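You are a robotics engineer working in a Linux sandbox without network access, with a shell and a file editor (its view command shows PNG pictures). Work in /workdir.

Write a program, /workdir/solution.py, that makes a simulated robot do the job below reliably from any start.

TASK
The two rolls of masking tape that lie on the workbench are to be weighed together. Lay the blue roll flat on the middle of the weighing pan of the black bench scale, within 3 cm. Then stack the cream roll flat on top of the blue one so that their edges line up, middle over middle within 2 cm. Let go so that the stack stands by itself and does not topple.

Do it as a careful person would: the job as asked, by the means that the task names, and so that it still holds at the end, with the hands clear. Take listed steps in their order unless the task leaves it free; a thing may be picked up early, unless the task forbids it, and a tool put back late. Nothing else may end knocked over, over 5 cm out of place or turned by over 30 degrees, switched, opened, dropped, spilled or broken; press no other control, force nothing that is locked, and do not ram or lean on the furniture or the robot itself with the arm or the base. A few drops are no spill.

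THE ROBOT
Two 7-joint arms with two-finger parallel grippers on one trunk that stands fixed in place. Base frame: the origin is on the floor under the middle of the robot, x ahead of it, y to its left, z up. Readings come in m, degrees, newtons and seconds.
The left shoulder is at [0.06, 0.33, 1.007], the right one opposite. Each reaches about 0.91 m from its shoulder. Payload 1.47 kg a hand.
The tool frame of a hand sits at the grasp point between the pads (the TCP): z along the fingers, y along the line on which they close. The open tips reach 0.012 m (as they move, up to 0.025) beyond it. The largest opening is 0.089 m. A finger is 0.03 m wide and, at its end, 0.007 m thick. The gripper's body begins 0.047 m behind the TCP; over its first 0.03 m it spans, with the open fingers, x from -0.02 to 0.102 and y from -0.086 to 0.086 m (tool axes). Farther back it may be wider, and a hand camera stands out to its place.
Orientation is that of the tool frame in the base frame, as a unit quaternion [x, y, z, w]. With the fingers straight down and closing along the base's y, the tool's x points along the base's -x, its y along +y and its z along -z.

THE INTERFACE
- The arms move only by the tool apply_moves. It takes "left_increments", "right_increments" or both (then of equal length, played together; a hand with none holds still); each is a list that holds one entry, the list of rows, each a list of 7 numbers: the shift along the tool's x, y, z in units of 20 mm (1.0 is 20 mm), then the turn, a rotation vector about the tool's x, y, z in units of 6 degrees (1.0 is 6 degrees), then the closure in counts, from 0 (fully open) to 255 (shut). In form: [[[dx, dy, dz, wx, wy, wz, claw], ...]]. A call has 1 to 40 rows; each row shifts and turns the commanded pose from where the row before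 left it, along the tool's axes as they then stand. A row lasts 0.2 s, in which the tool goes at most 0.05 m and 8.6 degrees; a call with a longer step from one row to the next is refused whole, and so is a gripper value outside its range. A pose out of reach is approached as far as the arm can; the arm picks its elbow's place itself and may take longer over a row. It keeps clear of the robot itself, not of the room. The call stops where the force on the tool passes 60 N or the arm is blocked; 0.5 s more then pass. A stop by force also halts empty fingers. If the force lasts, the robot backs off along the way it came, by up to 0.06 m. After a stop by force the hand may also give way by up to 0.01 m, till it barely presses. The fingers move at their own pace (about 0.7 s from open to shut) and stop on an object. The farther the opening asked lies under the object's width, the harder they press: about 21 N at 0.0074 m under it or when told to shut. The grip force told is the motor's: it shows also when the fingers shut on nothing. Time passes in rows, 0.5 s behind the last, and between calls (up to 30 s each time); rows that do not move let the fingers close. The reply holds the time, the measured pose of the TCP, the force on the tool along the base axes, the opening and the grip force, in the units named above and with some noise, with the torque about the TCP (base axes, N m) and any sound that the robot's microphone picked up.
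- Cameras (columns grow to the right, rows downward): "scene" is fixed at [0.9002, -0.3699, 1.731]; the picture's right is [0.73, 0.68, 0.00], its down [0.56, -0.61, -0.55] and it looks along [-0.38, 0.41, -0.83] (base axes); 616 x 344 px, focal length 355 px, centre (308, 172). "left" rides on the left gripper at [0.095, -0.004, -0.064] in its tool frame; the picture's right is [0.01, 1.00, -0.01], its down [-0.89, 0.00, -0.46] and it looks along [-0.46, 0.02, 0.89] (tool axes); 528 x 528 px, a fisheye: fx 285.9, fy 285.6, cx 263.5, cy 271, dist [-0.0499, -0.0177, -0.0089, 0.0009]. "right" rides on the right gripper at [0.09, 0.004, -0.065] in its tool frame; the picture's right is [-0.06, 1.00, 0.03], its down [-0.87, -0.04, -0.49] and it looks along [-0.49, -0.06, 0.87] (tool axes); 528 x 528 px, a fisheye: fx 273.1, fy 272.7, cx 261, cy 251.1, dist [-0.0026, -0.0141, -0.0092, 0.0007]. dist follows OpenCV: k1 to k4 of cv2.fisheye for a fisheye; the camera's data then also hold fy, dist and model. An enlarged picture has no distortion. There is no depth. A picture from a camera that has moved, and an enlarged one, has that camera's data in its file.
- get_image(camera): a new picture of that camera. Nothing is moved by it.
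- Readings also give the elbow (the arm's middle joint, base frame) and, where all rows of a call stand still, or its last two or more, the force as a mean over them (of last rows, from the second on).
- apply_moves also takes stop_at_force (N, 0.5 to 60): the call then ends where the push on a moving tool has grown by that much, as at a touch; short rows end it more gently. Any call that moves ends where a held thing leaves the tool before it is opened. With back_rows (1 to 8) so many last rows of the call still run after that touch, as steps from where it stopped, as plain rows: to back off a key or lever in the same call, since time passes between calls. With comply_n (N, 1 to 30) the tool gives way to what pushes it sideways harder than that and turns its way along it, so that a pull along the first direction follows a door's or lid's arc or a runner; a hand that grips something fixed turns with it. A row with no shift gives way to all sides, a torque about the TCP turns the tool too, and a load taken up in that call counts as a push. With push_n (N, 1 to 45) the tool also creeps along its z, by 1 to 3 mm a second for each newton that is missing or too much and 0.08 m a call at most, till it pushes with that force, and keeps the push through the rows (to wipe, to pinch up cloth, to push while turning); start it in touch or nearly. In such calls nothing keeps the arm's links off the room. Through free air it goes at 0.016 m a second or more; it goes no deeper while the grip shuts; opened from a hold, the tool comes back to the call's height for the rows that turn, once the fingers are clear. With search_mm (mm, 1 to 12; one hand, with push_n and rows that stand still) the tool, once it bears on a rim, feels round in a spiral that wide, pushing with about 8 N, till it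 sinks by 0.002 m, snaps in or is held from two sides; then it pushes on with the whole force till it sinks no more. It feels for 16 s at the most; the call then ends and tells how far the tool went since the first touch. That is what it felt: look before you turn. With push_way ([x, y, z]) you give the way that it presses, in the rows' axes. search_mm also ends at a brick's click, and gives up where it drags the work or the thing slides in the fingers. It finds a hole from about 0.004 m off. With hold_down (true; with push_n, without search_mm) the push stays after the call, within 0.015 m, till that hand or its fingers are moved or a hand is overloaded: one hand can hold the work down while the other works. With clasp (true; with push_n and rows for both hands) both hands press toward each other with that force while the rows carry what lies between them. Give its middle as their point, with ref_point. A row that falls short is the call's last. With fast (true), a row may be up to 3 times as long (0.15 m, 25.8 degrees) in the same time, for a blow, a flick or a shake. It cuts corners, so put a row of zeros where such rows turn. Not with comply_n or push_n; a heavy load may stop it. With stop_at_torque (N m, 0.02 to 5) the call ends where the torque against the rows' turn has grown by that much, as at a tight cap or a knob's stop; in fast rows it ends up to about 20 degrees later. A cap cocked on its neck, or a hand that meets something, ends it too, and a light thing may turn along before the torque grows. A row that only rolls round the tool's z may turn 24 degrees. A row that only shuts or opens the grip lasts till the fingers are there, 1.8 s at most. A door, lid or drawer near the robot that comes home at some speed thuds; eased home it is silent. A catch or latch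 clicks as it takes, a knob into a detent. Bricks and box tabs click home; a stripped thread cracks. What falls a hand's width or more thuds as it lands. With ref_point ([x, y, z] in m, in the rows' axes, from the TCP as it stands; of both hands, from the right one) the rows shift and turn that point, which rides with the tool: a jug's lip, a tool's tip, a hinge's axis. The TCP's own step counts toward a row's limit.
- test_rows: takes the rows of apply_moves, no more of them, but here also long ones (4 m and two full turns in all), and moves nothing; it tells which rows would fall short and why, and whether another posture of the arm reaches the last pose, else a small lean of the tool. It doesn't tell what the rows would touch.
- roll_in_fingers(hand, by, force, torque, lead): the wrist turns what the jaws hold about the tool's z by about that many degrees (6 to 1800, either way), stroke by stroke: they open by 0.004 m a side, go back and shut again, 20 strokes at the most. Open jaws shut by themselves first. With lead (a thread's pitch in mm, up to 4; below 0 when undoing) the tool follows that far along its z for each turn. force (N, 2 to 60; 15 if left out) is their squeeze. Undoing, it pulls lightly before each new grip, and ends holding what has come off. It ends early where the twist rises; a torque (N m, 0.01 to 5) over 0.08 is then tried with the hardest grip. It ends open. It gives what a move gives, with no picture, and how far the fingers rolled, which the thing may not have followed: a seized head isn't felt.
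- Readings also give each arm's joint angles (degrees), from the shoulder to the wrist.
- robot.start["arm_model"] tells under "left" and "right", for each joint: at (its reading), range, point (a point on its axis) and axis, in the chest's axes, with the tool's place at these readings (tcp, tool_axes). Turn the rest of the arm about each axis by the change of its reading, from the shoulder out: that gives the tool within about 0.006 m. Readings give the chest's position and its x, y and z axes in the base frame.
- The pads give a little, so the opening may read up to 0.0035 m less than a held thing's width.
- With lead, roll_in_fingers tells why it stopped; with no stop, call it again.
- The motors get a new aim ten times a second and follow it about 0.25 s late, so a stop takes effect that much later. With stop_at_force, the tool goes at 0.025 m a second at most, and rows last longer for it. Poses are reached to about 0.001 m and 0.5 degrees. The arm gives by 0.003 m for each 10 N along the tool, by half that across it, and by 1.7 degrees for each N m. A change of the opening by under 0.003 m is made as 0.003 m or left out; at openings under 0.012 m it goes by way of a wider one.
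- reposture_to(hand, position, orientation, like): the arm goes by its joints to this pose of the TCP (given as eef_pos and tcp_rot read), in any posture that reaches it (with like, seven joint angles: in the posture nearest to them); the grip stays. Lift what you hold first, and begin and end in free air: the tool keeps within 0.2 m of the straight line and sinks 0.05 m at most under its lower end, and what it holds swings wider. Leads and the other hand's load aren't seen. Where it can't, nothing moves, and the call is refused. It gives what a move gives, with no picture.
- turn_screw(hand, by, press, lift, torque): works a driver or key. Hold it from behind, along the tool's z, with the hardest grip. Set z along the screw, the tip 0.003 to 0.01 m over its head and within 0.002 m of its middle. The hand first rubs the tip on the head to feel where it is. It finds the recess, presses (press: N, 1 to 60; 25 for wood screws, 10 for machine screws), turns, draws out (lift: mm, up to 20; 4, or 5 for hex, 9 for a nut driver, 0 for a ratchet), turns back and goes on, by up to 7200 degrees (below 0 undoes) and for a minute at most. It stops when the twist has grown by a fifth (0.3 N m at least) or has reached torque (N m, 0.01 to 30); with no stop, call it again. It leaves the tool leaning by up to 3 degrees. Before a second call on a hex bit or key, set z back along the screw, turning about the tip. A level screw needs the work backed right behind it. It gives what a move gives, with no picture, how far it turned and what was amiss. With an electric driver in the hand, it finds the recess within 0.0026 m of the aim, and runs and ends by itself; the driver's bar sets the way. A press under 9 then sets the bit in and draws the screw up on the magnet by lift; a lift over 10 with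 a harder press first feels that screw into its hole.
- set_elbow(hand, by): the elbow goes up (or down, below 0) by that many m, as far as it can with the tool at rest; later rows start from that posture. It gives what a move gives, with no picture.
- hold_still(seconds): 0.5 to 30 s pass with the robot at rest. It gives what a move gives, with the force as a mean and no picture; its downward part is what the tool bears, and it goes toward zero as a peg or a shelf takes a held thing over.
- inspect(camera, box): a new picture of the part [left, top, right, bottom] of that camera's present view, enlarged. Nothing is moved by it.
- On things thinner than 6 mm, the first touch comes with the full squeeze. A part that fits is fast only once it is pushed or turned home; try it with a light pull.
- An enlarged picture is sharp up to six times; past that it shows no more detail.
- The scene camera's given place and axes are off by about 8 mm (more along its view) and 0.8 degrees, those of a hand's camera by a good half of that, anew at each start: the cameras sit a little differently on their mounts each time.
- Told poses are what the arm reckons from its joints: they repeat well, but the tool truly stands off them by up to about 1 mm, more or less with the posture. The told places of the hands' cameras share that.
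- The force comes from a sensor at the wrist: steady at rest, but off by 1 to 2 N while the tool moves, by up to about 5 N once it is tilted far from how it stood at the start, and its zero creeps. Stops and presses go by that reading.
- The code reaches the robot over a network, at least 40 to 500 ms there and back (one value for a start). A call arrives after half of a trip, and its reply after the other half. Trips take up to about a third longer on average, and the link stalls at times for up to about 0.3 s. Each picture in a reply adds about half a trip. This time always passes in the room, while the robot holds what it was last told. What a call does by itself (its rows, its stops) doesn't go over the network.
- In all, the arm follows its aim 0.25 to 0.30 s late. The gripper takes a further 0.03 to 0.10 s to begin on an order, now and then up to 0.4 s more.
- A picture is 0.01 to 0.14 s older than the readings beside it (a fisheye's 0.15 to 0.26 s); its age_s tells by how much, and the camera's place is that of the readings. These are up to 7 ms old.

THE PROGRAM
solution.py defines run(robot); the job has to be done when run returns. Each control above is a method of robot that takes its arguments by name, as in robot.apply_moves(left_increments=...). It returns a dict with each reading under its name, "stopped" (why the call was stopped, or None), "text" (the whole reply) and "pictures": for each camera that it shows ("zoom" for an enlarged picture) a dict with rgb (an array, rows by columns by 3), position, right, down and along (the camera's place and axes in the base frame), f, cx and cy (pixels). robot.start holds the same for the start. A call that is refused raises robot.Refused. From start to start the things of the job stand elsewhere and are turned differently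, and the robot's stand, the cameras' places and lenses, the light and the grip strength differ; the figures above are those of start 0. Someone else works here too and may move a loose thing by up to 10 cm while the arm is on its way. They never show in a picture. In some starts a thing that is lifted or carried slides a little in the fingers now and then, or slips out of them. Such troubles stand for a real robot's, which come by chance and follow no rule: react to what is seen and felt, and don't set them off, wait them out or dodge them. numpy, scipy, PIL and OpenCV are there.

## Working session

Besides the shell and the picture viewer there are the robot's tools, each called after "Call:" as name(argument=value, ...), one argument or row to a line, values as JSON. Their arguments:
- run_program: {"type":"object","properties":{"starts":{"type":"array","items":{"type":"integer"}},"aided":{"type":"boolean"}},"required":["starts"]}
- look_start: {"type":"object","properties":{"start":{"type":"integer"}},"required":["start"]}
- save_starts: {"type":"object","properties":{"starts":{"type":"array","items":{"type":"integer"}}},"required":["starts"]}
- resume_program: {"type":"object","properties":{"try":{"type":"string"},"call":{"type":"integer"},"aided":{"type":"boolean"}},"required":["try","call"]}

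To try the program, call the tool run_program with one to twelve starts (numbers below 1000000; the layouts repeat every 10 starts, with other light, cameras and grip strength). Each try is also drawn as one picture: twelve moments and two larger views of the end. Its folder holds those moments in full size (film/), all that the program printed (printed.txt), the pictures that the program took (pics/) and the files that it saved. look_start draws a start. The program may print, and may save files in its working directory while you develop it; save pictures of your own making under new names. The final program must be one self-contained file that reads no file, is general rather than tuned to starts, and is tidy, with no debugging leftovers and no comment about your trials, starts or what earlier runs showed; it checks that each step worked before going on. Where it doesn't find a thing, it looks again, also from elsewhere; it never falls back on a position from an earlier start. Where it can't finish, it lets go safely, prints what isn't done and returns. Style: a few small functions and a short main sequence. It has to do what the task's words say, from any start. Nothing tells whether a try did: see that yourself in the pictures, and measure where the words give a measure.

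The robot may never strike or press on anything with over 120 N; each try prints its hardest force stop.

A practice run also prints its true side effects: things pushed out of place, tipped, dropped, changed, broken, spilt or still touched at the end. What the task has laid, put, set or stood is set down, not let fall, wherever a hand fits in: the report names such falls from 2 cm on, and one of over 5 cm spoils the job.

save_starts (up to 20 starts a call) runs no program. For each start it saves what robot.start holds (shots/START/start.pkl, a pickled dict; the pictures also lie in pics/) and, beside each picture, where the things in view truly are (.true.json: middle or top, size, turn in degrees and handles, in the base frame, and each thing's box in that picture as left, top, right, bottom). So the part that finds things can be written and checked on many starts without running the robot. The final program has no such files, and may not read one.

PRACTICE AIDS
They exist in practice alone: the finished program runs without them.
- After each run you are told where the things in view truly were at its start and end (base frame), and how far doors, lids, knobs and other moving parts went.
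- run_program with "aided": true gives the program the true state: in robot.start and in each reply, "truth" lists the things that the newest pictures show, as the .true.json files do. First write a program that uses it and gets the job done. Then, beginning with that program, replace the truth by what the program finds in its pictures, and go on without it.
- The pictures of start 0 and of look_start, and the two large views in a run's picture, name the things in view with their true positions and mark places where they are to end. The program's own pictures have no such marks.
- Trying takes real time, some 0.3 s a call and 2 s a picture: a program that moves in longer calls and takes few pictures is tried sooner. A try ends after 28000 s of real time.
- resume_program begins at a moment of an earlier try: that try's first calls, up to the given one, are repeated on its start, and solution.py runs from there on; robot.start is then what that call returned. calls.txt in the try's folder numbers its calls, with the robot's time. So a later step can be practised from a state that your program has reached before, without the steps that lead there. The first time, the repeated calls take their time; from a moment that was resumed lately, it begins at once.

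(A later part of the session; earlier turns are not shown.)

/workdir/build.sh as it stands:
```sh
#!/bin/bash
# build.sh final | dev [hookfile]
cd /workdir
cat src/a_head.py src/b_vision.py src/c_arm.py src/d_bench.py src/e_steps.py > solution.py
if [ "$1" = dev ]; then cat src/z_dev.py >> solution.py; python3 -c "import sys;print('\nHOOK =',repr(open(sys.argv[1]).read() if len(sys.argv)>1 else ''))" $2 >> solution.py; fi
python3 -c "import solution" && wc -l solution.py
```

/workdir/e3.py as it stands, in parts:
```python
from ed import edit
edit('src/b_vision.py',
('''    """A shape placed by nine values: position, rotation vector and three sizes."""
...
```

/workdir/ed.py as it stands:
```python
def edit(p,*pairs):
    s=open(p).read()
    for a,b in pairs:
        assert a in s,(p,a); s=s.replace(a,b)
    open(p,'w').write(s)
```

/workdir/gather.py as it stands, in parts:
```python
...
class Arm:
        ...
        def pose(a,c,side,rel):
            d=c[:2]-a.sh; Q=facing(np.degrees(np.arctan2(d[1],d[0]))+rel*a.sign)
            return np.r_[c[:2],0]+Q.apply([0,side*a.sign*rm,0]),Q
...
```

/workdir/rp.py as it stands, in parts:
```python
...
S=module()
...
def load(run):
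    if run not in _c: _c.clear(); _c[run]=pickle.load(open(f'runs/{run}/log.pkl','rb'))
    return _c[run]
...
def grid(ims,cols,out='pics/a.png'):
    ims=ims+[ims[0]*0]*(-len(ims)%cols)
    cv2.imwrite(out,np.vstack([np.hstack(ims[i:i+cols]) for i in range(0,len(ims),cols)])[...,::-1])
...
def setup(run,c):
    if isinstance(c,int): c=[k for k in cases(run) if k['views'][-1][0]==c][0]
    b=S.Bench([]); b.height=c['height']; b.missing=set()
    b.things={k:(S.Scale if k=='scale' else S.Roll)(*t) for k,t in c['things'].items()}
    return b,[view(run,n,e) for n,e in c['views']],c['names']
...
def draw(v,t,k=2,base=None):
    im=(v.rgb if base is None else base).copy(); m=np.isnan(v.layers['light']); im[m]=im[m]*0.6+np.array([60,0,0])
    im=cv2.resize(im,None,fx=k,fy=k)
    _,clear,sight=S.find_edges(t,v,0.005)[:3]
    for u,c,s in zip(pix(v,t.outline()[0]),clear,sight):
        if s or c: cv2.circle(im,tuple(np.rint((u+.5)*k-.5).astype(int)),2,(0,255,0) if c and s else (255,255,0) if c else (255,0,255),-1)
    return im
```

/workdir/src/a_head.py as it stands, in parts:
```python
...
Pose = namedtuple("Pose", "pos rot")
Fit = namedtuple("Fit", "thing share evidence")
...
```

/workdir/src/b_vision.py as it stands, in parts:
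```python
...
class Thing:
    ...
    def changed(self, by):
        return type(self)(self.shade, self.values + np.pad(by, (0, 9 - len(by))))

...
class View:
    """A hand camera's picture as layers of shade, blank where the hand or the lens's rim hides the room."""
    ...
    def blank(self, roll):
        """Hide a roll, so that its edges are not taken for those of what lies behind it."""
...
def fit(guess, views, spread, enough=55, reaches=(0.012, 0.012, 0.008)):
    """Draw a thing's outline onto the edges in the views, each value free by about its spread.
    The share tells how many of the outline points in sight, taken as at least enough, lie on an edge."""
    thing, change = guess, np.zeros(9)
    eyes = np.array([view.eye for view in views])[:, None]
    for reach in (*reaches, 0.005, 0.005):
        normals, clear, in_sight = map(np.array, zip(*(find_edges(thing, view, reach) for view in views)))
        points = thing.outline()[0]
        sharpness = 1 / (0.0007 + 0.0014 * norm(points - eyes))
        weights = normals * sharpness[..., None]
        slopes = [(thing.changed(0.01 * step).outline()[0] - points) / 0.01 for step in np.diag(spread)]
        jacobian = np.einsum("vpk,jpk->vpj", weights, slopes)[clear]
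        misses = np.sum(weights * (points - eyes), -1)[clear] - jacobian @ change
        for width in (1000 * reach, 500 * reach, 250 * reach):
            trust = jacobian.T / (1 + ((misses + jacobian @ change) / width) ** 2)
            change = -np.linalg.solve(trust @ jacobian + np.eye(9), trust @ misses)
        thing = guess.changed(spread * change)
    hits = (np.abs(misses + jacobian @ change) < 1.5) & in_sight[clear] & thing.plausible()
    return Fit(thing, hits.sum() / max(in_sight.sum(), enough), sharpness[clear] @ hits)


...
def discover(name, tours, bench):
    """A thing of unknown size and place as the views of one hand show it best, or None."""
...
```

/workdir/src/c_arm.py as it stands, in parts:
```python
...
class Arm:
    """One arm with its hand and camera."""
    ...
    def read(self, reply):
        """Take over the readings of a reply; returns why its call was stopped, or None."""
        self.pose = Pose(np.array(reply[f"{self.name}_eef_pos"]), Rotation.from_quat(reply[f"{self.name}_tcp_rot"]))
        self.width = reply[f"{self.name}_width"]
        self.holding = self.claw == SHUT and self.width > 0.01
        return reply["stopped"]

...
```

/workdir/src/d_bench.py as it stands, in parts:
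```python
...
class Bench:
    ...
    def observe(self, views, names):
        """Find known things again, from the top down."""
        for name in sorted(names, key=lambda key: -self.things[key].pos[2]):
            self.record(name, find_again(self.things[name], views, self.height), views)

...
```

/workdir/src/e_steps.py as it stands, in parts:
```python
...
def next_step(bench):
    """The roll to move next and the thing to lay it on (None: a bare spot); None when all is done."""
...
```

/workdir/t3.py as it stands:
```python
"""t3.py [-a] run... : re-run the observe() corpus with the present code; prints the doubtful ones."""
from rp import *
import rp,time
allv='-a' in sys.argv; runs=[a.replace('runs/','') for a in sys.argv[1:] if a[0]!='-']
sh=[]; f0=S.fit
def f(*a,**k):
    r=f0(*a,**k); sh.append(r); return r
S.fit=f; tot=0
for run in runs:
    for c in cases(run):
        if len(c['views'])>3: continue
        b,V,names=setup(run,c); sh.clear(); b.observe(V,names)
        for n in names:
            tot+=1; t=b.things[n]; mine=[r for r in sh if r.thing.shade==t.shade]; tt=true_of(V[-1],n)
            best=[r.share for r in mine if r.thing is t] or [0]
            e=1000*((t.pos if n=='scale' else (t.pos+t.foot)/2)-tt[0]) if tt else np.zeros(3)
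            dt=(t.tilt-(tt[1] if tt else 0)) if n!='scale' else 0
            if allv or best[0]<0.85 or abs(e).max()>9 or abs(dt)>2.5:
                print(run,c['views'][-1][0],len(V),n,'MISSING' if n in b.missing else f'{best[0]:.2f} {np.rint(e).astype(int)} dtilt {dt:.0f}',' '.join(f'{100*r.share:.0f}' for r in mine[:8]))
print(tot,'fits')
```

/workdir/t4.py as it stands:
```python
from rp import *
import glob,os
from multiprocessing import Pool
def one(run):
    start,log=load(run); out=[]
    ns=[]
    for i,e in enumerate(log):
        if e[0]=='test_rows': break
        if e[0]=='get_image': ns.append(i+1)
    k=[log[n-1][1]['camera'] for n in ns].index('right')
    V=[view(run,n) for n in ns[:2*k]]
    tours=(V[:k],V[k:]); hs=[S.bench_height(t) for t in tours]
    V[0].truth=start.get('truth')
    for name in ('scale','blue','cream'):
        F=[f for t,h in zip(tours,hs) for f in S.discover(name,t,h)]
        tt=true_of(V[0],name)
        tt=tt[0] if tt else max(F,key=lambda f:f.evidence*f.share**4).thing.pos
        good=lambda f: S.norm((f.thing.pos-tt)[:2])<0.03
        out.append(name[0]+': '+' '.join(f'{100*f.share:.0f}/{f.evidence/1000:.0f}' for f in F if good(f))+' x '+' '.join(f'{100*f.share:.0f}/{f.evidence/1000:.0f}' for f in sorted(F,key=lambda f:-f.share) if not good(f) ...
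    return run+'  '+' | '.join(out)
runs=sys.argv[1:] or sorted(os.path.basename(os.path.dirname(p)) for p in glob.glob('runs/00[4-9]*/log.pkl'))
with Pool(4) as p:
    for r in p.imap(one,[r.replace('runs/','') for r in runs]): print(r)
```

```bash
cd /workdir && cat runs/010_start1107/pics/091_right.json | tr -d ' \n' | cut -c1-700; echo; cat > t6.py <<'EOF'
from rp import *
import json
from scipy.spatial.transform import Rotation as R
start,log=load('011_start1107')
def pv(run,name,width,err):
    d=json.load(open(f'runs/{run}/pics/{name}.json')); hand=name.split('_')[1]
    p={k:(np.array(v) if isinstance(v,list) else v) for k,v in d.items()}
    p['rgb']=cv2.imread(f'runs/{run}/pics/{name}.png')[...,::-1].copy()
    arm=S.Arm(types.SimpleNamespace(start=start),hand); p0=start['pictures'][hand]
    ax=lambda q:np.array([q['right'],q['down'],q['along']]).T
    turn=R.from_matrix(ax(p)@ax(p0).T)
    arm.pose=S.Pose(p['position']+turn.apply(arm.pose.pos-p0['position']),turn*arm.pose.rot); arm.width=width; arm.eye_error=err
    v=S.View(p,arm); v.rgb=p['rgb']; v.tcp=arm.pose.pos; return v
b,_,_=setup('011_start1107',93)
sh=[]; f0=S.fit
def f(*a,**k):
    r=f0(*a,**k); sh.append(r); return r
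S.fit=f
ims=[]
for names,w,things in ((['058_left','060_left','062_left'],0.054,['blue','scale']),(['083_right'],0.019,['cream','blue','scale']),(['086_right'],0.019,['cream','blue','scale']),(['091_right','093_right','095_right'],0.054,['cream','blue','scale']),(['129_left'],0.054,['blue','scale']),(['131_left'],0.054,['blue','scale'])):
    V=[pv('010_start1107',n,w,0.0025 if 'left' in n else -0.002) for n in names]; sh.clear(); b.observe(V,things)
    print(names,V[0].tcp,[(n,np.round(b.things[n].pos,3).tolist(),round(getattr(b.things[n],'tilt',0))) for n in things],b.missing,' '.join(f'{r.thing.shade[0]}{100*r.share:.0f}' for r in sh))
    ims+=[draw(v,b.things['blue'],1) for v in V[:3 if 'right' in names[0] else 1]]
grid(ims,4)
EOF
python3 t6.py
```

```text
{"position":[0.3221,0.1486,1.0166],"right":[-0.1277,0.9915,-0.0257],"down":[0.8125,0.1194,0.5705],"along":[0.5688,0.0519,-0.8208],"f":306.8,"cx":265.4,"cy":268.7,"fy":306.5,"dist":[-0.0552,-0.0336,-0.0084,0.0007],"model":"fisheye","age_s":0.206}

['058_left', '060_left', '062_left'] [0.391 0.245 0.928] [('blue', [0.408, 0.206, 0.873], 0), ('scale', [0.406, 0.205, 0.851], 0)] set() b99 l97
['083_right'] [0.414 0.17  0.915] [('cream', [0.407, 0.206, 0.91], 0), ('blue', [0.409, 0.202, 0.869], 0), ('scale', [0.408, 0.201, 0.847], 0)] set() c96 b100 l62 l95
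['086_right'] [0.417 0.167 0.911] [('cream', [0.409, 0.202, 0.907], 0), ('blue', [0.409, 0.203, 0.869], 0), ('scale', [0.408, 0.201, 0.846], 0)] set() c95 b100 l95
['091_right', '093_right', '095_right'] [0.416 0.166 0.952] [('cream', [0.409, 0.205, 0.896], 0), ('blue', [0.408, 0.204, 0.869], 0), ('scale', [0.408, 0.202, 0.846], 0)] set() c91 b90 l94
['129_left'] [0.365 0.203 0.934] [('blue', [0.409, 0.203, 0.876], 0), ('scale', [0.407, 0.206, 0.853], 0)] set() b37 b100 l62 l74 l60 l45 l35 l25
['131_left'] [0.401 0.246 0.933] [('blue', [0.408, 0.202, 0.873], 0), ('scale', [0.407, 0.205, 0.85], 0)] set() b100 l100
```

View /workdir/pics/a.png

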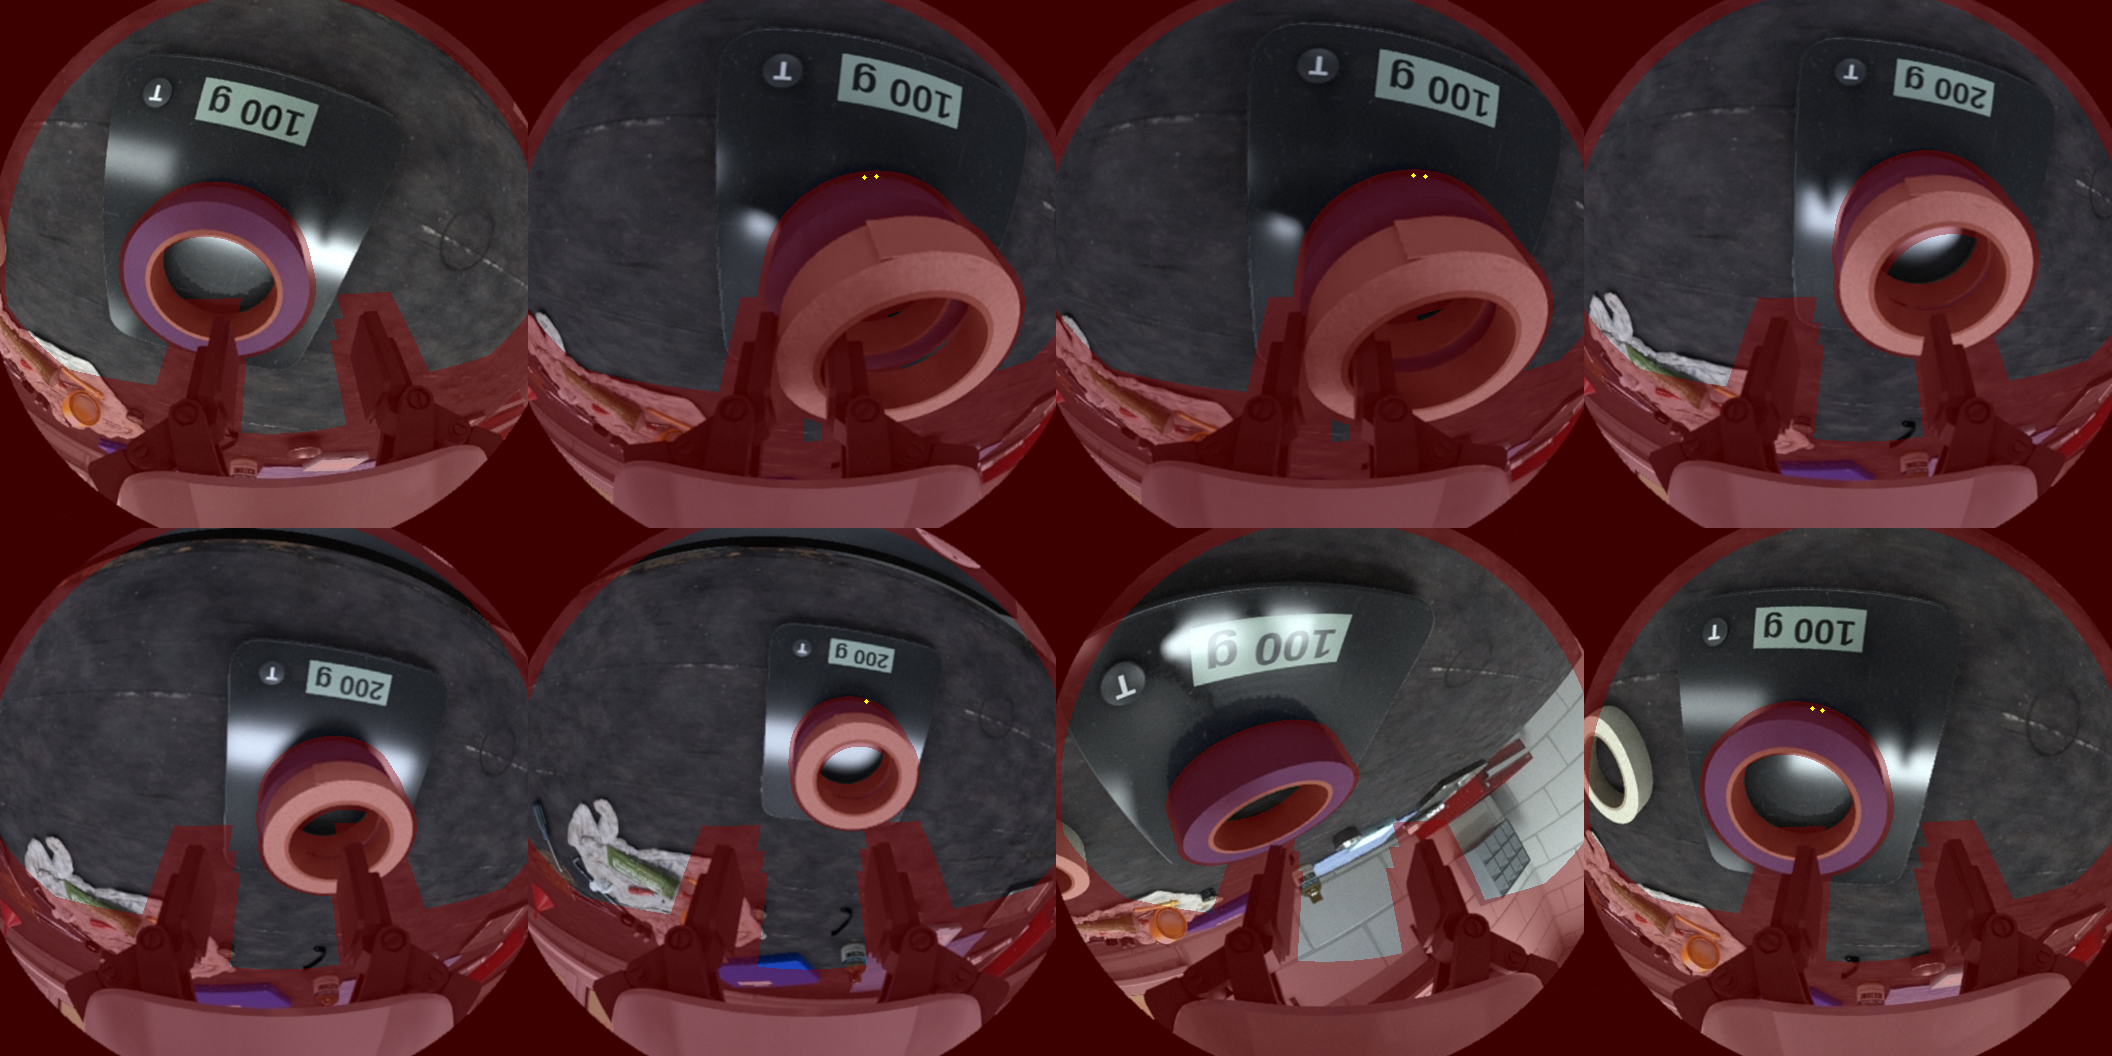

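```bash
cd /workdir && sed -n '1,12p' t6.py > t7.py && cat >> t7.py <<'EOF'
rng=np.random.default_rng(0); sh=[]; f0=S.fit
def f(*a,**k):
    r=f0(*a,**k); sh.append(r); return r
S.fit=f; out=[]
for i in range(16):
    b,_,_=setup('011_start1107',93)
    for n in ('blue','cream'): b.things[n]=b.things[n].changed(rng.normal(0,1,9)*[.001,.001,.002,.003,.003,0,.0005,.0005,.001])
    e=rng.normal(-0.002,0.002); sh.clear()
    b.observe([pv('010_start1107',n,0.054,e) for n in ('091_right','093_right','095_right')],['cream','blue','scale'])
    s=[r for r in sh if r.thing.shade=='blue']
    out.append(f"{100*s[0].share:.0f}>{100*[r.share for r in s if r.thing is b.things['blue']][0]:.0f} t{b.things['blue'].tilt:.0f} {S.next_step(b)}")
print(' | '.join(out))
EOF
python3 t7.py; cat > e4.py <<'EOF'
from ed import edit
edit('src/b_vision.py',
('''    The share tells how many of the outline points in sight, taken as at least enough, lie on an edge."""''',
'''    The share tells how many of the outline points in sight lie on an edge; less if no view shows enough."""'''),
('''    return Fit(thing, hits.sum() / max(in_sight.sum(), enough), sharpness[clear] @ hits)
''','''    share = hits.sum() / max(in_sight.sum(), 1) * min(in_sight.sum(1).max() / enough, 1)
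    return Fit(thing, share, sharpness[clear] @ hits)
'''))
EOF
python3 e4.py; echo AFTER; python3 t7.py;  python3 t3.py runs/00[5678]* | awk '$5<0.85 || $5=="MISSING" || $0 !~ /dtilt -?[012] /' | cut -c1-120 | grep -v 006_start22 | tail -40
```

```text
AFTER
005_start14 106 1 scale MISSING 22 53 31 18 20 9
007_start34 84 1 scale 0.83 [-4  5 -1] dtilt 0 83 82 73 27 27 45
008_start40 71 1 blue 0.79 [-5 -1 -1] dtilt 0 79 79 79 3 16 79 79 39
008_start48 93 3 blue 0.69 [ 4 -4 -3] dtilt -2 6 6 57 44 45 36 69 69
860 fitsTraceback (most recent call last):
  File "/workdir/t7.py", line 21, in <module>
    b.observe([pv('010_start1107',n,0.054,e) for n in ('091_right','093_right','095_right')],['cream','blue','scale'])
    ~~~~~~~~~^^^^^^^^^^^^^^^^^^^^^^^^^^^^^^^^^^^^^^^^^^^^^^^^^^^^^^^^^^^^^^^^^^^^^^^^^^^^^^^^^^^^^^^^^^^^^^^^^^^^^^^^^
  File "<string>", line 516, in observe
  File "<string>", line 357, in find_again
  File "<string>", line 341, in refits
  File "/workdir/t7.py", line 15, in f
    r=f0(*a,**k); sh.append(r); return r
  File "<string>", line 289, in fit
AttributeError: 'NoneType' object has no attribute 'eye'
Traceback (most recent call last):
  File "/workdir/t7.py", line 21, in <module>
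    b.observe([pv('010_start1107',n,0.054,e) for n in ('091_right','093_right','095_right')],['cream','blue','scale'])
    ~~~~~~~~~^^^^^^^^^^^^^^^^^^^^^^^^^^^^^^^^^^^^^^^^^^^^^^^^^^^^^^^^^^^^^^^^^^^^^^^^^^^^^^^^^^^^^^^^^^^^^^^^^^^^^^^^^
  File "<string>", line 517, in observe
  File "<string>", line 358, in find_again
  File "<string>", line 342, in refits
  File "/workdir/t7.py", line 15, in f
    r=f0(*a,**k); sh.append(r); return r
  File "<string>", line 289, in fit
AttributeError: 'NoneType' object has no attribute 'eye'
```

```bash
cd /workdir && sed -i "12a\\$(sed -n 13p t6.py)" t7.py && sed -i '2a if len(sys.argv)>1: S=module(sys.argv[1])' t7.py && echo OLD && python3 t7.py src_bak009; echo NEW; python3 t7.py; python3 t4.py runs/00[78]* | cut -c1-150
```

```text
OLD
NEW
88>88 t0 None | 86>86 t0 None | 90>90 t0 None | 87>87 t0 None | 90>90 t0 None | 87>87 t0 None | 85>85 t0 None | 87>87 t0 None | 94>94 t0 None | 86>86 t0 None | 92>92 t0 None | 85>85 t0 None | 91>91 t0 None | 92>92 t0 None | 92>92 t0 None | 91>91 t0 NoneTraceback (most recent call last):
  File "/workdir/t7.py", line 25, in <module>
    out.append(f"{100*s[0].share:.0f}>{100*[r.share for r in s if r.thing is b.things['blue']][0]:.0f} t{b.things['blue'].tilt:.0f} {S.next_step(b)}")
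                      ~^^^
IndexError: list index out of range
multiprocessing.pool.RemoteTraceback: 
"""
Traceback (most recent call last):
  File "/workdir/t4.py", line 15, in one
    F=[f for t,h in zip(tours,hs) for f in S.discover(name,t,h)]
                                           ~~~~~~~~~~^^^^^^^^^^
  File "<string>", line 335, in discover
  File "<string>", line 311, in search
TypeError: 'View' object is not iterable
"""

The above exception was the direct cause of the following exception:

Traceback (most recent call last):
  File "/workdir/t4.py", line 23, in <module>
    for r in p.imap(one,[r.replace('runs/','') for r in runs]): print(r)
             ~~~~~~^^^^^^^^^^^^^^^^^^^^^^^^^^^^^^^^^^^^^^^^^^^
TypeError: 'View' object is not iterable
```

```bash
cd /workdir && sed -i 's/^if len(sys.argv)>1: S=module(sys.argv\[1\])/import rp\nif len(sys.argv)>1: S=rp.S=module(sys.argv[1])/' t7.py && echo OLD && python3 t7.py src_bak009
python3 - <<'EOF'
s=open('/workdir/t4.py').read()
s=s.replace("        F=[f for t,h in zip(tours,hs) for f in S.discover(name,t,h)]\n","        F.clear(); got=S.discover(name,tours,np.mean(hs))\n        if name!='scale': [v.blank(got) for v in V]\n")
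s=s.replace("    V[0].truth=","    for t,h in zip(tours,hs):\n        for v in t: v.eye[2]+=np.mean(hs)-h\n    V[0].truth=")
s=s.replace("def one(run):","F=[]; f0=S.fit\ndef f(*a,**k):\n    F.append(f0(*a,**k)); return F[-1]\nS.fit=f\ndef one(run):").replace("Pool(4)","Pool(2)")
open('/workdir/t4.py','w').write(s)
EOF
python3 t4.py runs/00[78]* | cut -c1-150
```

```text
OLD
88>88 t0 None | 86>97 t42 ('cream', None) | 90>90 t0 None | 87>92 t43 ('cream', None) | 90>90 t0 None | 87>87 t0 None | 85>85 t0 None | 87>87 t0 None | 94>94 t0 None | 86>92 t45 ('cream', None) | 92>92 t0 None | 85>90 t13 ('cream', None) | 91>91 t0 None | 92>92 t0 None | 92>92 t0 None | 91>91 t0 None
007_start22  s: 88/133 97/68 x 66/82 | b: 99/420 100/377 x  | c: 100/284 99/351 x 
007_start23  s: 99/172 92/72 x 71/99 67/102 | b: 99/400 100/448 x  | c: 99/274 97/365 x 
007_start26  s: 93/179 96/110 x 79/65 76/125 62/104 | b: 100/409 98/375 x  | c: 98/385 98/398 x 
007_start27  s: 97/161 93/146 56/89 x 78/97 73/102 73/102 | b: 100/221 98/405 x  | c: 99/386 99/405 x 
007_start30  s: 95/181 95/163 x 75/120 66/135 | b: 99/374 98/372 99/397 x  | c: 100/366 100/336 x 
007_start31  s: 97/182 94/170 x 75/126 67/136 | b: 100/361 100/277 x  | c: 100/366 100/410 x 
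007_start34  s: 91/164 96/162 x 76/114 75/113 62/127 | b: 100/357 99/297 x  | c: 100/405 100/411 x 
007_start35  s: 98/208 93/127 x 76/139 74/120 71/77 65/123 59/77 | b: 100/398 99/440 x  | c: 100/181 99/262 x 
008_start40  s: 93/177 98/167 x 74/116 65/133 | b: 98/376 99/393 x  | c: 100/367 100/340 x 
008_start41  s: 96/177 89/159 x 63/127 62/108 | b: 100/361 99/295 98/294 x  | c: 100/327 99/416 x 
008_start43  s: 96/189 91/55 x 74/125 | b: 99/408 98/447 x  | c: 99/376 99/316 x 
008_start44  s: 87/149 90/152 x 69/108 | b: 100/355 99/295 x  | c: 99/388 98/402 x 
008_start47  s: 97/190 97/126 x 78/72 76/127 75/101 | b: 98/249 100/375 x  | c: 99/383 100/414 x 
008_start48  s: 91/167 93/168 x 66/116 60/121 | b: 99/353 100/319 99/315 x  | c: 100/338 100/430 x 
```

```bash
cd /workdir && ./build.sh final && awk 'length>120' solution.py; grep -n -i -E "truth|debug|trial|open\(|pickle|start [0-9]" solution.py; python3 - <<'EOF'
import ast,re
src=open('/workdir/solution.py').read(); t=ast.parse(src)
names=[n.name for n in ast.walk(t) if isinstance(n,(ast.FunctionDef,ast.ClassDef))]+[n.id for n in ast.walk(t) if isinstance(n,ast.Name) and isinstance(n.ctx,ast.Store)]
print('unused:',{n for n in names if len(re.findall(r'\b'+n+r'\b',src))<2})
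print('longest:',sorted(((n.end_lineno-n.lineno+1,n.name) for n in ast.walk(t) if isinstance(n,ast.FunctionDef)),reverse=True)[:6])
EOF
sed -n 1,40p solution.py; tail -48 solution.py
```

```text
773 solution.py
unused: {'run'}
longest: [(20, 'fit'), (18, 'search'), (18, 'pick'), (17, 'run'), (16, 'choose_grasp'), (14, 'way')]
"""Weigh two rolls of tape together: the blue one on the middle of the scale's pan, the cream one on it.

The hand cameras find the bench, the scale and the rolls. A roll is taken by its wall, carried low
and set down by touch; where no hand reaches both it and its goal, it is passed on by way of a bare
spot on the bench. Each step is looked at afterwards, and what is seen decides the next one.
"""
from collections import namedtuple
from contextlib import contextmanager
from itertools import combinations

import cv2
import numpy as np
from scipy import ndimage
from scipy.spatial.transform import Rotation

UP = np.array([0.0, 0.0, 1.0])
FLAT = np.array([1.0, 1.0, 0.0])
AREA = np.array([[0.1, -0.7], [0.95, 0.7]])  # corners of what the arms can work on
CELL = 0.003                                 # grid step of the maps of that area
SHADES = ("light", "blue", "cream")

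OPEN, SHUT = 100, 255  # closure of the fingers
TIPS = 0.0223          # how far the fingertips reach beyond the TCP when OPEN
TRAVEL = 1.29          # height at which an empty hand passes over the bench
STAND_OFF = 0.05       # how far short of a grasp the hand stops to look
CLEARANCE = 0.016      # kept under a carried roll
TOUCH = 4              # newtons that count as a touch
TURNS = (40, 10, 80, 130)  # outward turns of the wrist to work with, the handiest first
TOURS = (                  # yaw and places of the left hand for looking over the bench; mirrored for the right
    (0, ((0.3, 0.3), (0.44, 0.3), (0.58, 0.22), (0.48, 0.06), (0.28, 0.08))),
    (35, ((0.28, 0.42), (0.5, 0.48), (0.58, 0.3), (0.42, 0.1), (0.26, 0.16))),
    (-25, ((0.53, 0.12), (0.42, 0.0), (0.22, -0.02), (0.24, 0.16), (0.4, 0.18))))

Pose = namedtuple("Pose", "pos rot")
Fit = namedtuple("Fit", "thing share evidence")
Hold = namedtuple("Hold", "cost spin pose")


class Setback(Exception):
    """A step did not work out."""
    """Draw the empty hand back, and see how the roll and the things near the hand lie now."""
    start = arm.pose
    near = {key for key, thing in bench.things.items() if thing.gap(start.pos) < 0.06}
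    views = [arm.look(stepped(start, x, -rise)) for x, rise in ((0, STAND_OFF), (0.05, 0.08), (0.04, 0.15))]
    bench.observe(views, near | {name})


@contextmanager
def attempt(bench, arm):
    """Count a setback in the enclosed steps and go on behind them."""
    try:
        yield
    except (Setback, arm.robot.Refused) as trouble:
        bench.setbacks += 1
        print(f"Looking again: {trouble}.")


def transfer(bench, name, base):
    """Try once to lay a roll on its base. However that goes, the hand ends empty and parked."""
    arm, grasp = choose_grasp(bench, name, base)
    with attempt(bench, arm):
        pick(bench, arm, name, grasp)
        if not (base and bring_over(bench, arm, name, base)):
            carry(bench, arm, name, bench.bare_spot(name))
    arm.let_go()
    bench.missing.add(name)
    with attempt(bench, arm):
        inspect(bench, arm, name)
    arm.park()


def run(robot):
    bench = Bench([Arm(robot, "left"), Arm(robot, "right")])
    step = None
    try:
        for arm in sorted(bench.arms, key=lambda arm: -arm.pose.pos[2]):
            arm.park()
        for _ in range(20):
            survey(bench)
            step = next_step(bench)
            if step is None:
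                print("Done: the blue roll lies on the middle of the pan, the cream roll on it.")
                return
            transfer(bench, *step)
        raise Setback("too many attempts")
    except (Setback, robot.Refused) as trouble:
        undone = "" if step == ("cream", "blue") else "laying the blue roll on the pan and "
        print(f"Not done: {undone}stacking the cream roll on the blue one ({trouble}).")
```

Call:
run_program(
  starts=[2210,2211,2212,2213,2214,2215,2216,2217,2218,2219],
)

```text
start 2210: the program ran to its end; ended at 158 s after 107 calls; force stops 0; side effects: none; picture: runs/012_start2210/film.png
truly, at the start (base frame, m): masking tape middle [0.605, 0.072, 0.941], turned 4.0 degrees; bench scale pan top [0.663, 0.248, 0.947], turned -89.0 degrees; masking tape middle [0.687, -0.177, 0.941], turned -134.0 degrees; bench scale tare button middle [0.554, 0.188, 0.948], slid to -0.0 (shut 0.0, open 0.002); bench scale middle [0.644, 0.248, 0.938], turned -89.0 degrees; lid middle [0.628, 0.491, 1.185], turned -62.0 degrees; deionised water bottle middle [0.628, 0.491, 1.06], turned -62.0 degrees
truly, at the end (base frame, m): masking tape middle [0.66, 0.249, 0.96], turned -38.0 degrees; bench scale pan top [0.663, 0.248, 0.947], turned -89.0 degrees; masking tape middle [0.66, 0.247, 0.987], turned -136.0 degrees; lid middle [0.628, 0.491, 1.185], turned -62.0 degrees; deionised water bottle middle [0.628, 0.491, 1.06], turned -62.0 degrees
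truly, parts that move: bench scale tare button slides from 0 (shut) to 2 (open) mm: -0 at the start, -0 to -0 on the way, -0 at the end
Done: the blue roll lies on the middle of the pan, the cream roll on it.

start 2211: the program ran to its end; ended at 232 s after 128 calls; force stops 0; side effects: none; picture: runs/012_start2211/film.png
truly, at the start (base frame, m): masking tape middle [0.733, -0.145, 0.942], turned 9.0 degrees; bench scale pan top [0.678, 0.137, 0.948], turned -90.0 degrees; masking tape middle [0.588, -0.24, 0.942], turned 154.0 degrees; bench scale tare button middle [0.567, 0.079, 0.949], slid to -0.0 (shut 0.0, open 0.002); lid middle [0.612, 0.362, 1.164], turned -94.0 degrees; motor oil bottle middle [0.612, 0.362, 1.05], turned -94.0 degrees; bench scale middle [0.659, 0.137, 0.939], turned -90.0 degrees
truly, at the end (base frame, m): masking tape middle [0.672, 0.138, 0.961], turned 56.0 degrees; bench scale pan top [0.678, 0.137, 0.948], turned -90.0 degrees; masking tape middle [0.672, 0.138, 0.988], turned -176.0 degrees; lid middle [0.612, 0.362, 1.164], turned -94.0 degrees; motor oil bottle middle [0.612, 0.362, 1.05], turned -94.0 degrees
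truly, parts that move: bench scale tare button slides from 0 (shut) to 2 (open) mm: -0 at the start, -0 to -0 on the way, -0 at the end
Done: the blue roll lies on the middle of the pan, the cream roll on it.

start 2212: the program ran to its end; ended at 140 s after 84 calls; force stops 0; side effects: none; picture: runs/012_start2212/film.png
truly, at the start (base frame, m): masking tape middle [0.391, 0.107, 0.843], turned 98.0 degrees; bench scale pan top [0.346, 0.28, 0.849], turned -90.0 degrees; masking tape middle [0.296, -0.005, 0.843], turned -52.0 degrees; lid middle [0.478, 0.495, 0.968], turned 168.0 degrees; penetrating oil can middle [0.478, 0.495, 0.903], turned 168.0 degrees; jointing paste tube middle [0.628, -0.004, 0.844], turned -104.0 degrees; red screwdriver middle [0.677, 0.019, 0.838], turned 98.0 degrees; yellow spout middle [0.626, 0.101, 0.837], turned -121.0 degrees; yellow oil can middle [0.693, 0.092, 0.86], turned 24.0 degrees; oily rag middle [0.698, 0.017, 0.834], its own corners [[0.563, 0.128, 0.832], [0.569, -0.156, 0.832], [0.887, -0.02, 0.832], [0.757, 0.209, 0.833]], 100% lying open; measuring beaker middle [0.483, -0.219, 0.855], turned -45.0 degrees; oil can trigger middle [0.747, 0.063, 0.88], turned to -0.0 degrees (shut 0.0, open 12.0); small solvent dish middle [0.668, 0.411, 0.844], turned -46.0 degrees; black pump head middle [0.718, 0.077, 0.856], turned 24.0 degrees; crumpled tissue middle [0.723, -0.128, 0.839], its own corners [[0.695, -0.103, 0.833], [0.702, -0.138, 0.834], [0.747, -0.168, 0.833], [0.729, -0.099, 0.834]], 91% lying open; thickest hex key middle [0.727, -0.127, 0.835], turned 10.0 degrees
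truly, at the end (base frame, m): masking tape middle [0.343, 0.282, 0.86], turned 107.0 degrees; bench scale pan top [0.346, 0.28, 0.849], turned -90.0 degrees; masking tape middle [0.345, 0.282, 0.884], turned -2.0 degrees; lid middle [0.478, 0.495, 0.968], turned 168.0 degrees; penetrating oil can middle [0.478, 0.495, 0.903], turned 168.0 degrees
truly, parts that move: oil can trigger turns from 0 (shut) to 12 (open) degrees: -0 at the start, -0 to -0 on the way, -0 at the end; pump outlet turns from 0 (shut) to 4 (open) degrees: -0 at the start, -0 to -0 on the way, -0 at the end; bench scale tare button slides from 0 (shut) to 2 (open) mm: -0 at the start, -0 to -0 on the way, -0 at the end
Done: the blue roll lies on the middle of the pan, the cream roll on it.

start 2213: the program ran to its end; ended at 134 s after 83 calls; force stops 0; side effects: none; picture: runs/012_start2213/film.png
truly, at the start (base frame, m): masking tape middle [0.446, -0.12, 0.932], turned 81.0 degrees; bench scale pan top [0.396, 0.258, 0.938], turned -89.0 degrees; masking tape middle [0.297, -0.066, 0.932], turned -63.0 degrees; measuring beaker middle [0.595, -0.329, 0.945], turned -142.0 degrees; cross-head screwdriver middle [0.752, -0.29, 0.931], turned 38.0 degrees; bench scale tare button middle [0.289, 0.198, 0.939], slid to -0.0 (shut 0.0, open 0.002); bench scale middle [0.377, 0.258, 0.929], turned -89.0 degrees; green bottle cap middle [0.811, -0.502, 1.088], turned -157.0 degrees; steel flat bar middle [0.582, -0.592, 0.925], turned -122.0 degrees; lid middle [0.643, 0.278, 1.085], turned 160.0 degrees; black cover plate middle [0.798, -0.222, 0.92], turned -88.0 degrees; machine oil bottle middle [0.811, -0.502, 1.007], turned -157.0 degrees; thickest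 hex key middle [0.803, -0.153, 0.923], turned 4.0 degrees; crumpled tissue middle [0.8, -0.153, 0.928], its own corners [[0.769, -0.125, 0.921], [0.775, -0.164, 0.921], [0.824, -0.199, 0.921], [0.807, -0.122, 0.921]], 91% lying open; penetrating oil can middle [0.643, 0.278, 1.007], turned 160.0 degrees; thin hex key middle [0.902, -0.241, 0.922], turned 109.0 degrees
truly, at the end (base frame, m): masking tape middle [0.395, 0.257, 0.951], turned 126.0 degrees; bench scale pan top [0.396, 0.258, 0.938], turned -89.0 degrees; masking tape middle [0.393, 0.257, 0.977], turned -18.0 degrees; funnel middle [0.481, 0.587, 0.984], turned 151.0 degrees; bench scale middle [0.377, 0.258, 0.929], turned -89.0 degrees; lid middle [0.643, 0.278, 1.085], turned 160.0 degrees; bench scale tare button middle [0.289, 0.198, 0.939], slid to -0.0 (shut 0.0, open 0.002)
truly, parts that move: bench scale tare button slides from 0 (shut) to 2 (open) mm: -0 at the start, -0 to -0 on the way, -0 at the end
Done: the blue roll lies on the middle of the pan, the cream roll on it.

start 2214: the program ran to its end; ended at 253 s after 149 calls; force stops 0; side effects: none; picture: runs/012_start2214/film.png
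truly, at the start (base frame, m): masking tape middle [0.733, -0.192, 0.944], turned -43.0 degrees; bench scale pan top [0.687, 0.249, 0.949], turned -87.0 degrees; masking tape middle [0.564, 0.05, 0.944], turned 76.0 degrees; vice screw bar middle [0.481, -0.737, 0.979], turned to -0.0 degrees (shut 0.0, open 200.0); lid middle [0.656, -0.471, 1.14], turned 140.0 degrees; vice jaw middle [0.559, -0.731, 1.004], slid to -0.0 (shut 0.0, open 0.084); bench scale tare button middle [0.581, 0.186, 0.95], slid to -0.0 (shut 0.0, open 0.002); motor oil bottle middle [0.656, -0.471, 1.039], turned 140.0 degrees; lid middle [0.629, 0.46, 1.185], turned -31.0 degrees; bench scale middle [0.668, 0.248, 0.94], turned -87.0 degrees
truly, at the end (base frame, m): masking tape middle [0.684, 0.249, 0.962], turned -52.0 degrees; bench scale pan top [0.687, 0.249, 0.949], turned -87.0 degrees; masking tape middle [0.686, 0.249, 0.989], turned 70.0 degrees; lid middle [0.629, 0.46, 1.185], turned -31.0 degrees; lid middle [0.656, -0.471, 1.14], turned 140.0 degrees; deionised water bottle middle [0.629, 0.46, 1.062], turned -31.0 degrees; vice screw bar middle [0.481, -0.737, 0.979], turned to -0.0 degrees (shut 0.0, open 200.0); motor oil bottle middle [0.656, -0.471, 1.039], turned 140.0 degrees
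truly, parts that move: vice screw bar turns from 0 (shut) to 200 (open) degrees: -0 at the start, -0 to -0 on the way, -0 at the end; vice jaw slides from 0 (shut) to 84 (open) mm: -0 at the start, -0 to -0 on the way, -0 at the end; bench scale tare button slides from 0 (shut) to 2 (open) mm: -0 at the start, -0 to -0 on the way, -0 at the end
Looking again: the right hand stopped short (stopped in row 7 (right hand): the held thing left the tool; the commanded pose is now the measured one).
Looking again: the right hand stopped short (stopped in row 5 (right hand): the held thing left the tool; the commanded pose is now the measured one).
Done: the blue roll lies on the middle of the pan, the cream roll on it.

start 2215: the program ran to its end; ended at 141 s after 84 calls; force stops 0; side effects: none; picture: runs/012_start2215/film.png
truly, at the start (base frame, m): masking tape middle [0.48, -0.155, 0.937], turned 179.0 degrees; bench scale pan top [0.406, 0.124, 0.943], turned -92.0 degrees; masking tape middle [0.251, -0.263, 0.937], turned -62.0 degrees; lid middle [0.638, 0.223, 1.162], turned 132.0 degrees; bench scale middle [0.387, 0.124, 0.933], turned -92.0 degrees; lid middle [0.306, -0.535, 1.165], turned -125.0 degrees; bench scale tare button middle [0.296, 0.069, 0.944], slid to -0.0 (shut 0.0, open 0.002); deionised water bottle middle [0.638, 0.223, 1.047], turned 132.0 degrees; motor oil bottle middle [0.306, -0.535, 1.048], turned -125.0 degrees; yellow spout middle [0.723, 0.017, 0.93], turned -131.0 degrees; jointing paste tube middle [0.705, -0.098, 0.938], turned -114.0 degrees; yellow oil can middle [0.795, -0.006, 0.955], turned 12.0 degrees; metal bottle cap middle [0.777, 0.105, 0.932], turned -96.0 degrees; measuring beaker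 middle [0.461, -0.5, 0.95], turned -95.0 degrees; red screwdriver middle [0.763, -0.083, 0.931], turned 88.0 degrees; black pump head middle [0.819, -0.027, 0.95], turned 12.0 degrees
truly, at the end (base frame, m): masking tape middle [0.402, 0.123, 0.956], turned -154.0 degrees; bench scale pan top [0.406, 0.124, 0.943], turned -92.0 degrees; masking tape middle [0.404, 0.122, 0.982], turned -26.0 degrees; lid middle [0.306, -0.535, 1.165], turned -125.0 degrees; motor oil bottle middle [0.306, -0.535, 1.048], turned -125.0 degrees; measuring beaker middle [0.461, -0.5, 0.95], turned -95.0 degrees; steel flat bar middle [0.439, -0.69, 0.93], turned -127.0 degrees; lid middle [0.638, 0.223, 1.162], turned 132.0 degrees
truly, parts that move: bench scale tare button slides from 0 (shut) to 2 (open) mm: -0 at the start, -0 to -0 on the way, -0 at the end
Done: the blue roll lies on the middle of the pan, the cream roll on it.

start 2216: the program ran to its end; ended at 121 s after 83 calls; force stops 0; side effects: none; picture: runs/012_start2216/film.png
truly, at the start (base frame, m): masking tape middle [0.477, 0.111, 0.836], turned -143.0 degrees; bench scale pan top [0.466, 0.318, 0.841], turned -105.0 degrees; masking tape middle [0.457, -0.071, 0.836], turned -145.0 degrees; lid middle [0.625, 0.523, 1.018], turned 95.0 degrees; bench scale middle [0.45, 0.323, 0.833], turned -105.0 degrees; motor oil bottle middle [0.625, 0.523, 0.925], turned 95.0 degrees; bench scale tare button middle [0.358, 0.294, 0.842], slid to -0.0 (shut 0.0, open 0.002); measuring beaker middle [0.551, -0.26, 0.848], turned -155.0 degrees; small solvent dish middle [0.767, 0.426, 0.836], turned -102.0 degrees; black can grip middle [0.777, 0.305, 0.83], turned -111.0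 degrees; jointing paste tube middle [0.691, -0.029, 0.837], turned -113.0 degrees; acetone bottle middle [0.862, 0.337, 0.867], turned -95.0 degrees; cross-head screwdriver middle [0.716, -0.26, 0.835], turned 20.0 degrees; yellow spout middle [0.706, 0.075, 0.829], turned -130.0 degrees; bud box lid middle [0.857, 0.503, 0.841], turned to -0.0 degrees (shut 0.0, open 115.0); red screwdriver middle [0.743, -0.015, 0.83], turned 89.0 degrees
truly, at the end (base frame, m): masking tape middle [0.465, 0.319, 0.853], turned -124.0 degrees; bench scale pan top [0.466, 0.318, 0.841], turned -105.0 degrees; masking tape middle [0.467, 0.319, 0.876], turned -109.0 degrees; lid middle [0.625, 0.523, 1.018], turned 95.0 degrees
truly, parts that move: bench scale tare button slides from 0 (shut) to 2 (open) mm: -0 at the start, -0 to -0 on the way, -0 at the end; bud box lid turns from 0 (shut) to 115 (open) degrees: -0 at the start, -0 to -0 on the way, -0 at the end; oil can trigger turns from 0 (shut) to 12 (open) degrees: -0 at the start, -0 to -0 on the way, -0 at the end
Done: the blue roll lies on the middle of the pan, the cream roll on it.

start 2217: the program ran to its end; ended at 138 s after 84 calls; force stops 0; side effects: none; picture: runs/012_start2217/film.png
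truly, at the start (base frame, m): masking tape middle [0.33, -0.239, 0.845], turned 102.0 degrees; bench scale pan top [0.408, 0.203, 0.85], turned -88.0 degrees; masking tape middle [0.455, -0.087, 0.845], turned -80.0 degrees; bench scale tare button middle [0.311, 0.147, 0.851], slid to -0.0 (shut 0.0, open 0.002); lid middle [0.437, -0.422, 1.033], turned 117.0 degrees; bench scale middle [0.391, 0.202, 0.842], turned -88.0 degrees; motor oil bottle middle [0.437, -0.422, 0.937], turned 117.0 degrees; measuring beaker middle [0.54, -0.376, 0.857], turned -117.0 degrees; cross-head screwdriver middle [0.644, -0.304, 0.844], turned -6.0 degrees; yellow spout middle [0.663, 0.047, 0.839], turned -125.0 degrees; jointing paste tube middle [0.656, -0.059, 0.846], turned -109.0 degrees; yellow oil can middle [0.729, 0.032, 0.862], turned 21.0 degrees; metal bottle cap middle [0.704, 0.13, 0.841], turned -90.0 degrees; red screwdriver middle [0.707, -0.04, 0.839], turned 94.0 degrees
truly, at the end (base frame, m): masking tape middle [0.404, 0.201, 0.862], turned 142.0 degrees; bench scale pan top [0.408, 0.203, 0.85], turned -88.0 degrees; masking tape middle [0.406, 0.204, 0.886], turned -63.0 degrees; lid middle [0.437, -0.422, 1.033], turned 117.0 degrees; motor oil bottle middle [0.437, -0.422, 0.937], turned 117.0 degrees
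truly, parts that move: bench scale tare button slides from 0 (shut) to 2 (open) mm: -0 at the start, -0 to -0 on the way, -0 at the end; oil can trigger turns from 0 (shut) to 12 (open) degrees: -0 at the start, -0 to -0 on the way, -0 at the end; pump outlet turns from 0 (shut) to 4 (open) degrees: -0 at the start, -0 to -0 on the way, -0 at the end
Done: the blue roll lies on the middle of the pan, the cream roll on it.

start 2218: the program ran to its end; ended at 189 s after 118 calls; force stops 0; side effects: none; picture: runs/012_start2218/film.png
truly, at the start (base frame, m): masking tape middle [0.729, -0.137, 0.952], turned 84.0 degrees; bench scale pan top [0.669, 0.157, 0.958], turned -87.0 degrees; masking tape middle [0.578, -0.258, 0.952], turned -72.0 degrees; bench scale tare button middle [0.561, 0.091, 0.959], slid to -0.0 (shut 0.0, open 0.002); bench scale middle [0.65, 0.156, 0.949], turned -87.0 degrees
truly, at the end (base frame, m): masking tape middle [0.665, 0.159, 0.972], turned 104.0 degrees; bench scale pan top [0.669, 0.157, 0.958], turned -87.0 degrees; masking tape middle [0.668, 0.159, 0.999], turned -36.0 degrees
truly, parts that move: bench scale tare button slides from 0 (shut) to 2 (open) mm: -0 at the start, -0 to -0 on the way, -0 at the end
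Looking again: the blue roll is not where it was.
Done: the blue roll lies on the middle of the pan, the cream roll on it.

start 2219: the program ran to its end; ended at 155 s after 83 calls; force stops 0; side effects: none; picture: runs/012_start2219/film.png
truly, at the start (base frame, m): masking tape middle [0.549, -0.199, 0.821], turned -89.0 degrees; bench scale pan top [0.495, 0.197, 0.826], turned -81.0 degrees; masking tape middle [0.437, 0.021, 0.821], turned 130.0 degrees; bench scale tare button middle [0.408, 0.132, 0.827], slid to -0.0 (shut 0.0, open 0.002); lid middle [0.605, -0.43, 1.001], turned -17.0 degrees; bench scale middle [0.479, 0.195, 0.817], turned -81.0 degrees; motor oil bottle middle [0.605, -0.43, 0.908], turned -17.0 degrees; measuring beaker middle [0.744, -0.301, 0.832], turned -143.0 degrees; jointing paste tube middle [0.788, -0.092, 0.821], turned -103.0 degrees
truly, at the end (base frame, m): masking tape middle [0.493, 0.198, 0.837], turned -53.0 degrees; bench scale pan top [0.495, 0.197, 0.826], turned -81.0 degrees; masking tape middle [0.496, 0.199, 0.861], turned 146.0 degrees; lid middle [0.605, -0.43, 1.001], turned -17.0 degrees
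truly, parts that move: bench scale tare button slides from 0 (shut) to 2 (open) mm: -0 at the start, -0 to -0 on the way, -0 at the end
Done: the blue roll lies on the middle of the pan, the cream roll on it.
```

View /workdir/runs/012_start2214/film.png

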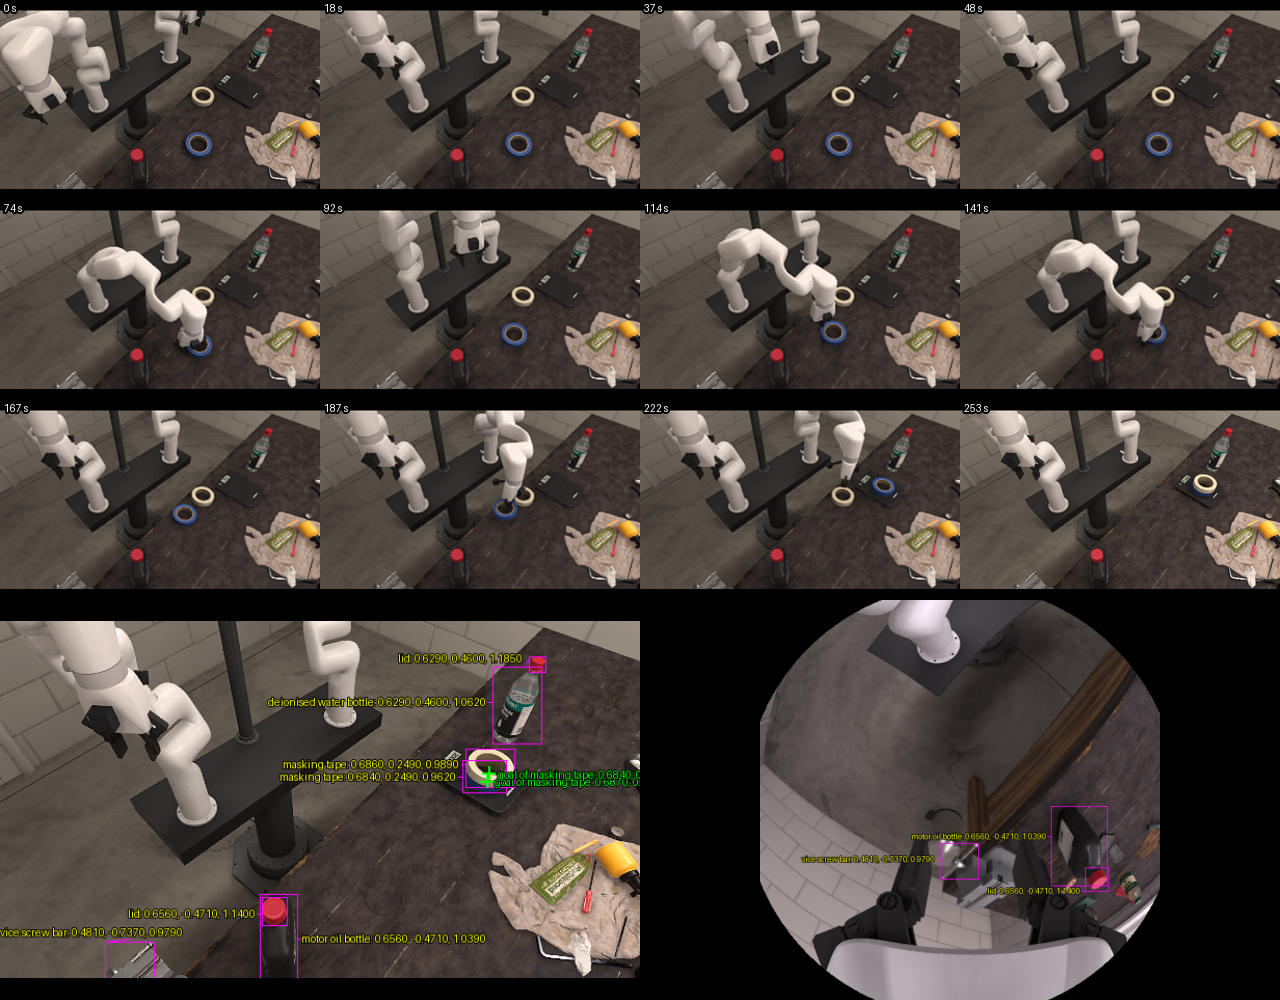

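```bash
cd /workdir && cmp solution.py runs/012_start2214/solution.py && echo same
```

```text
same
```

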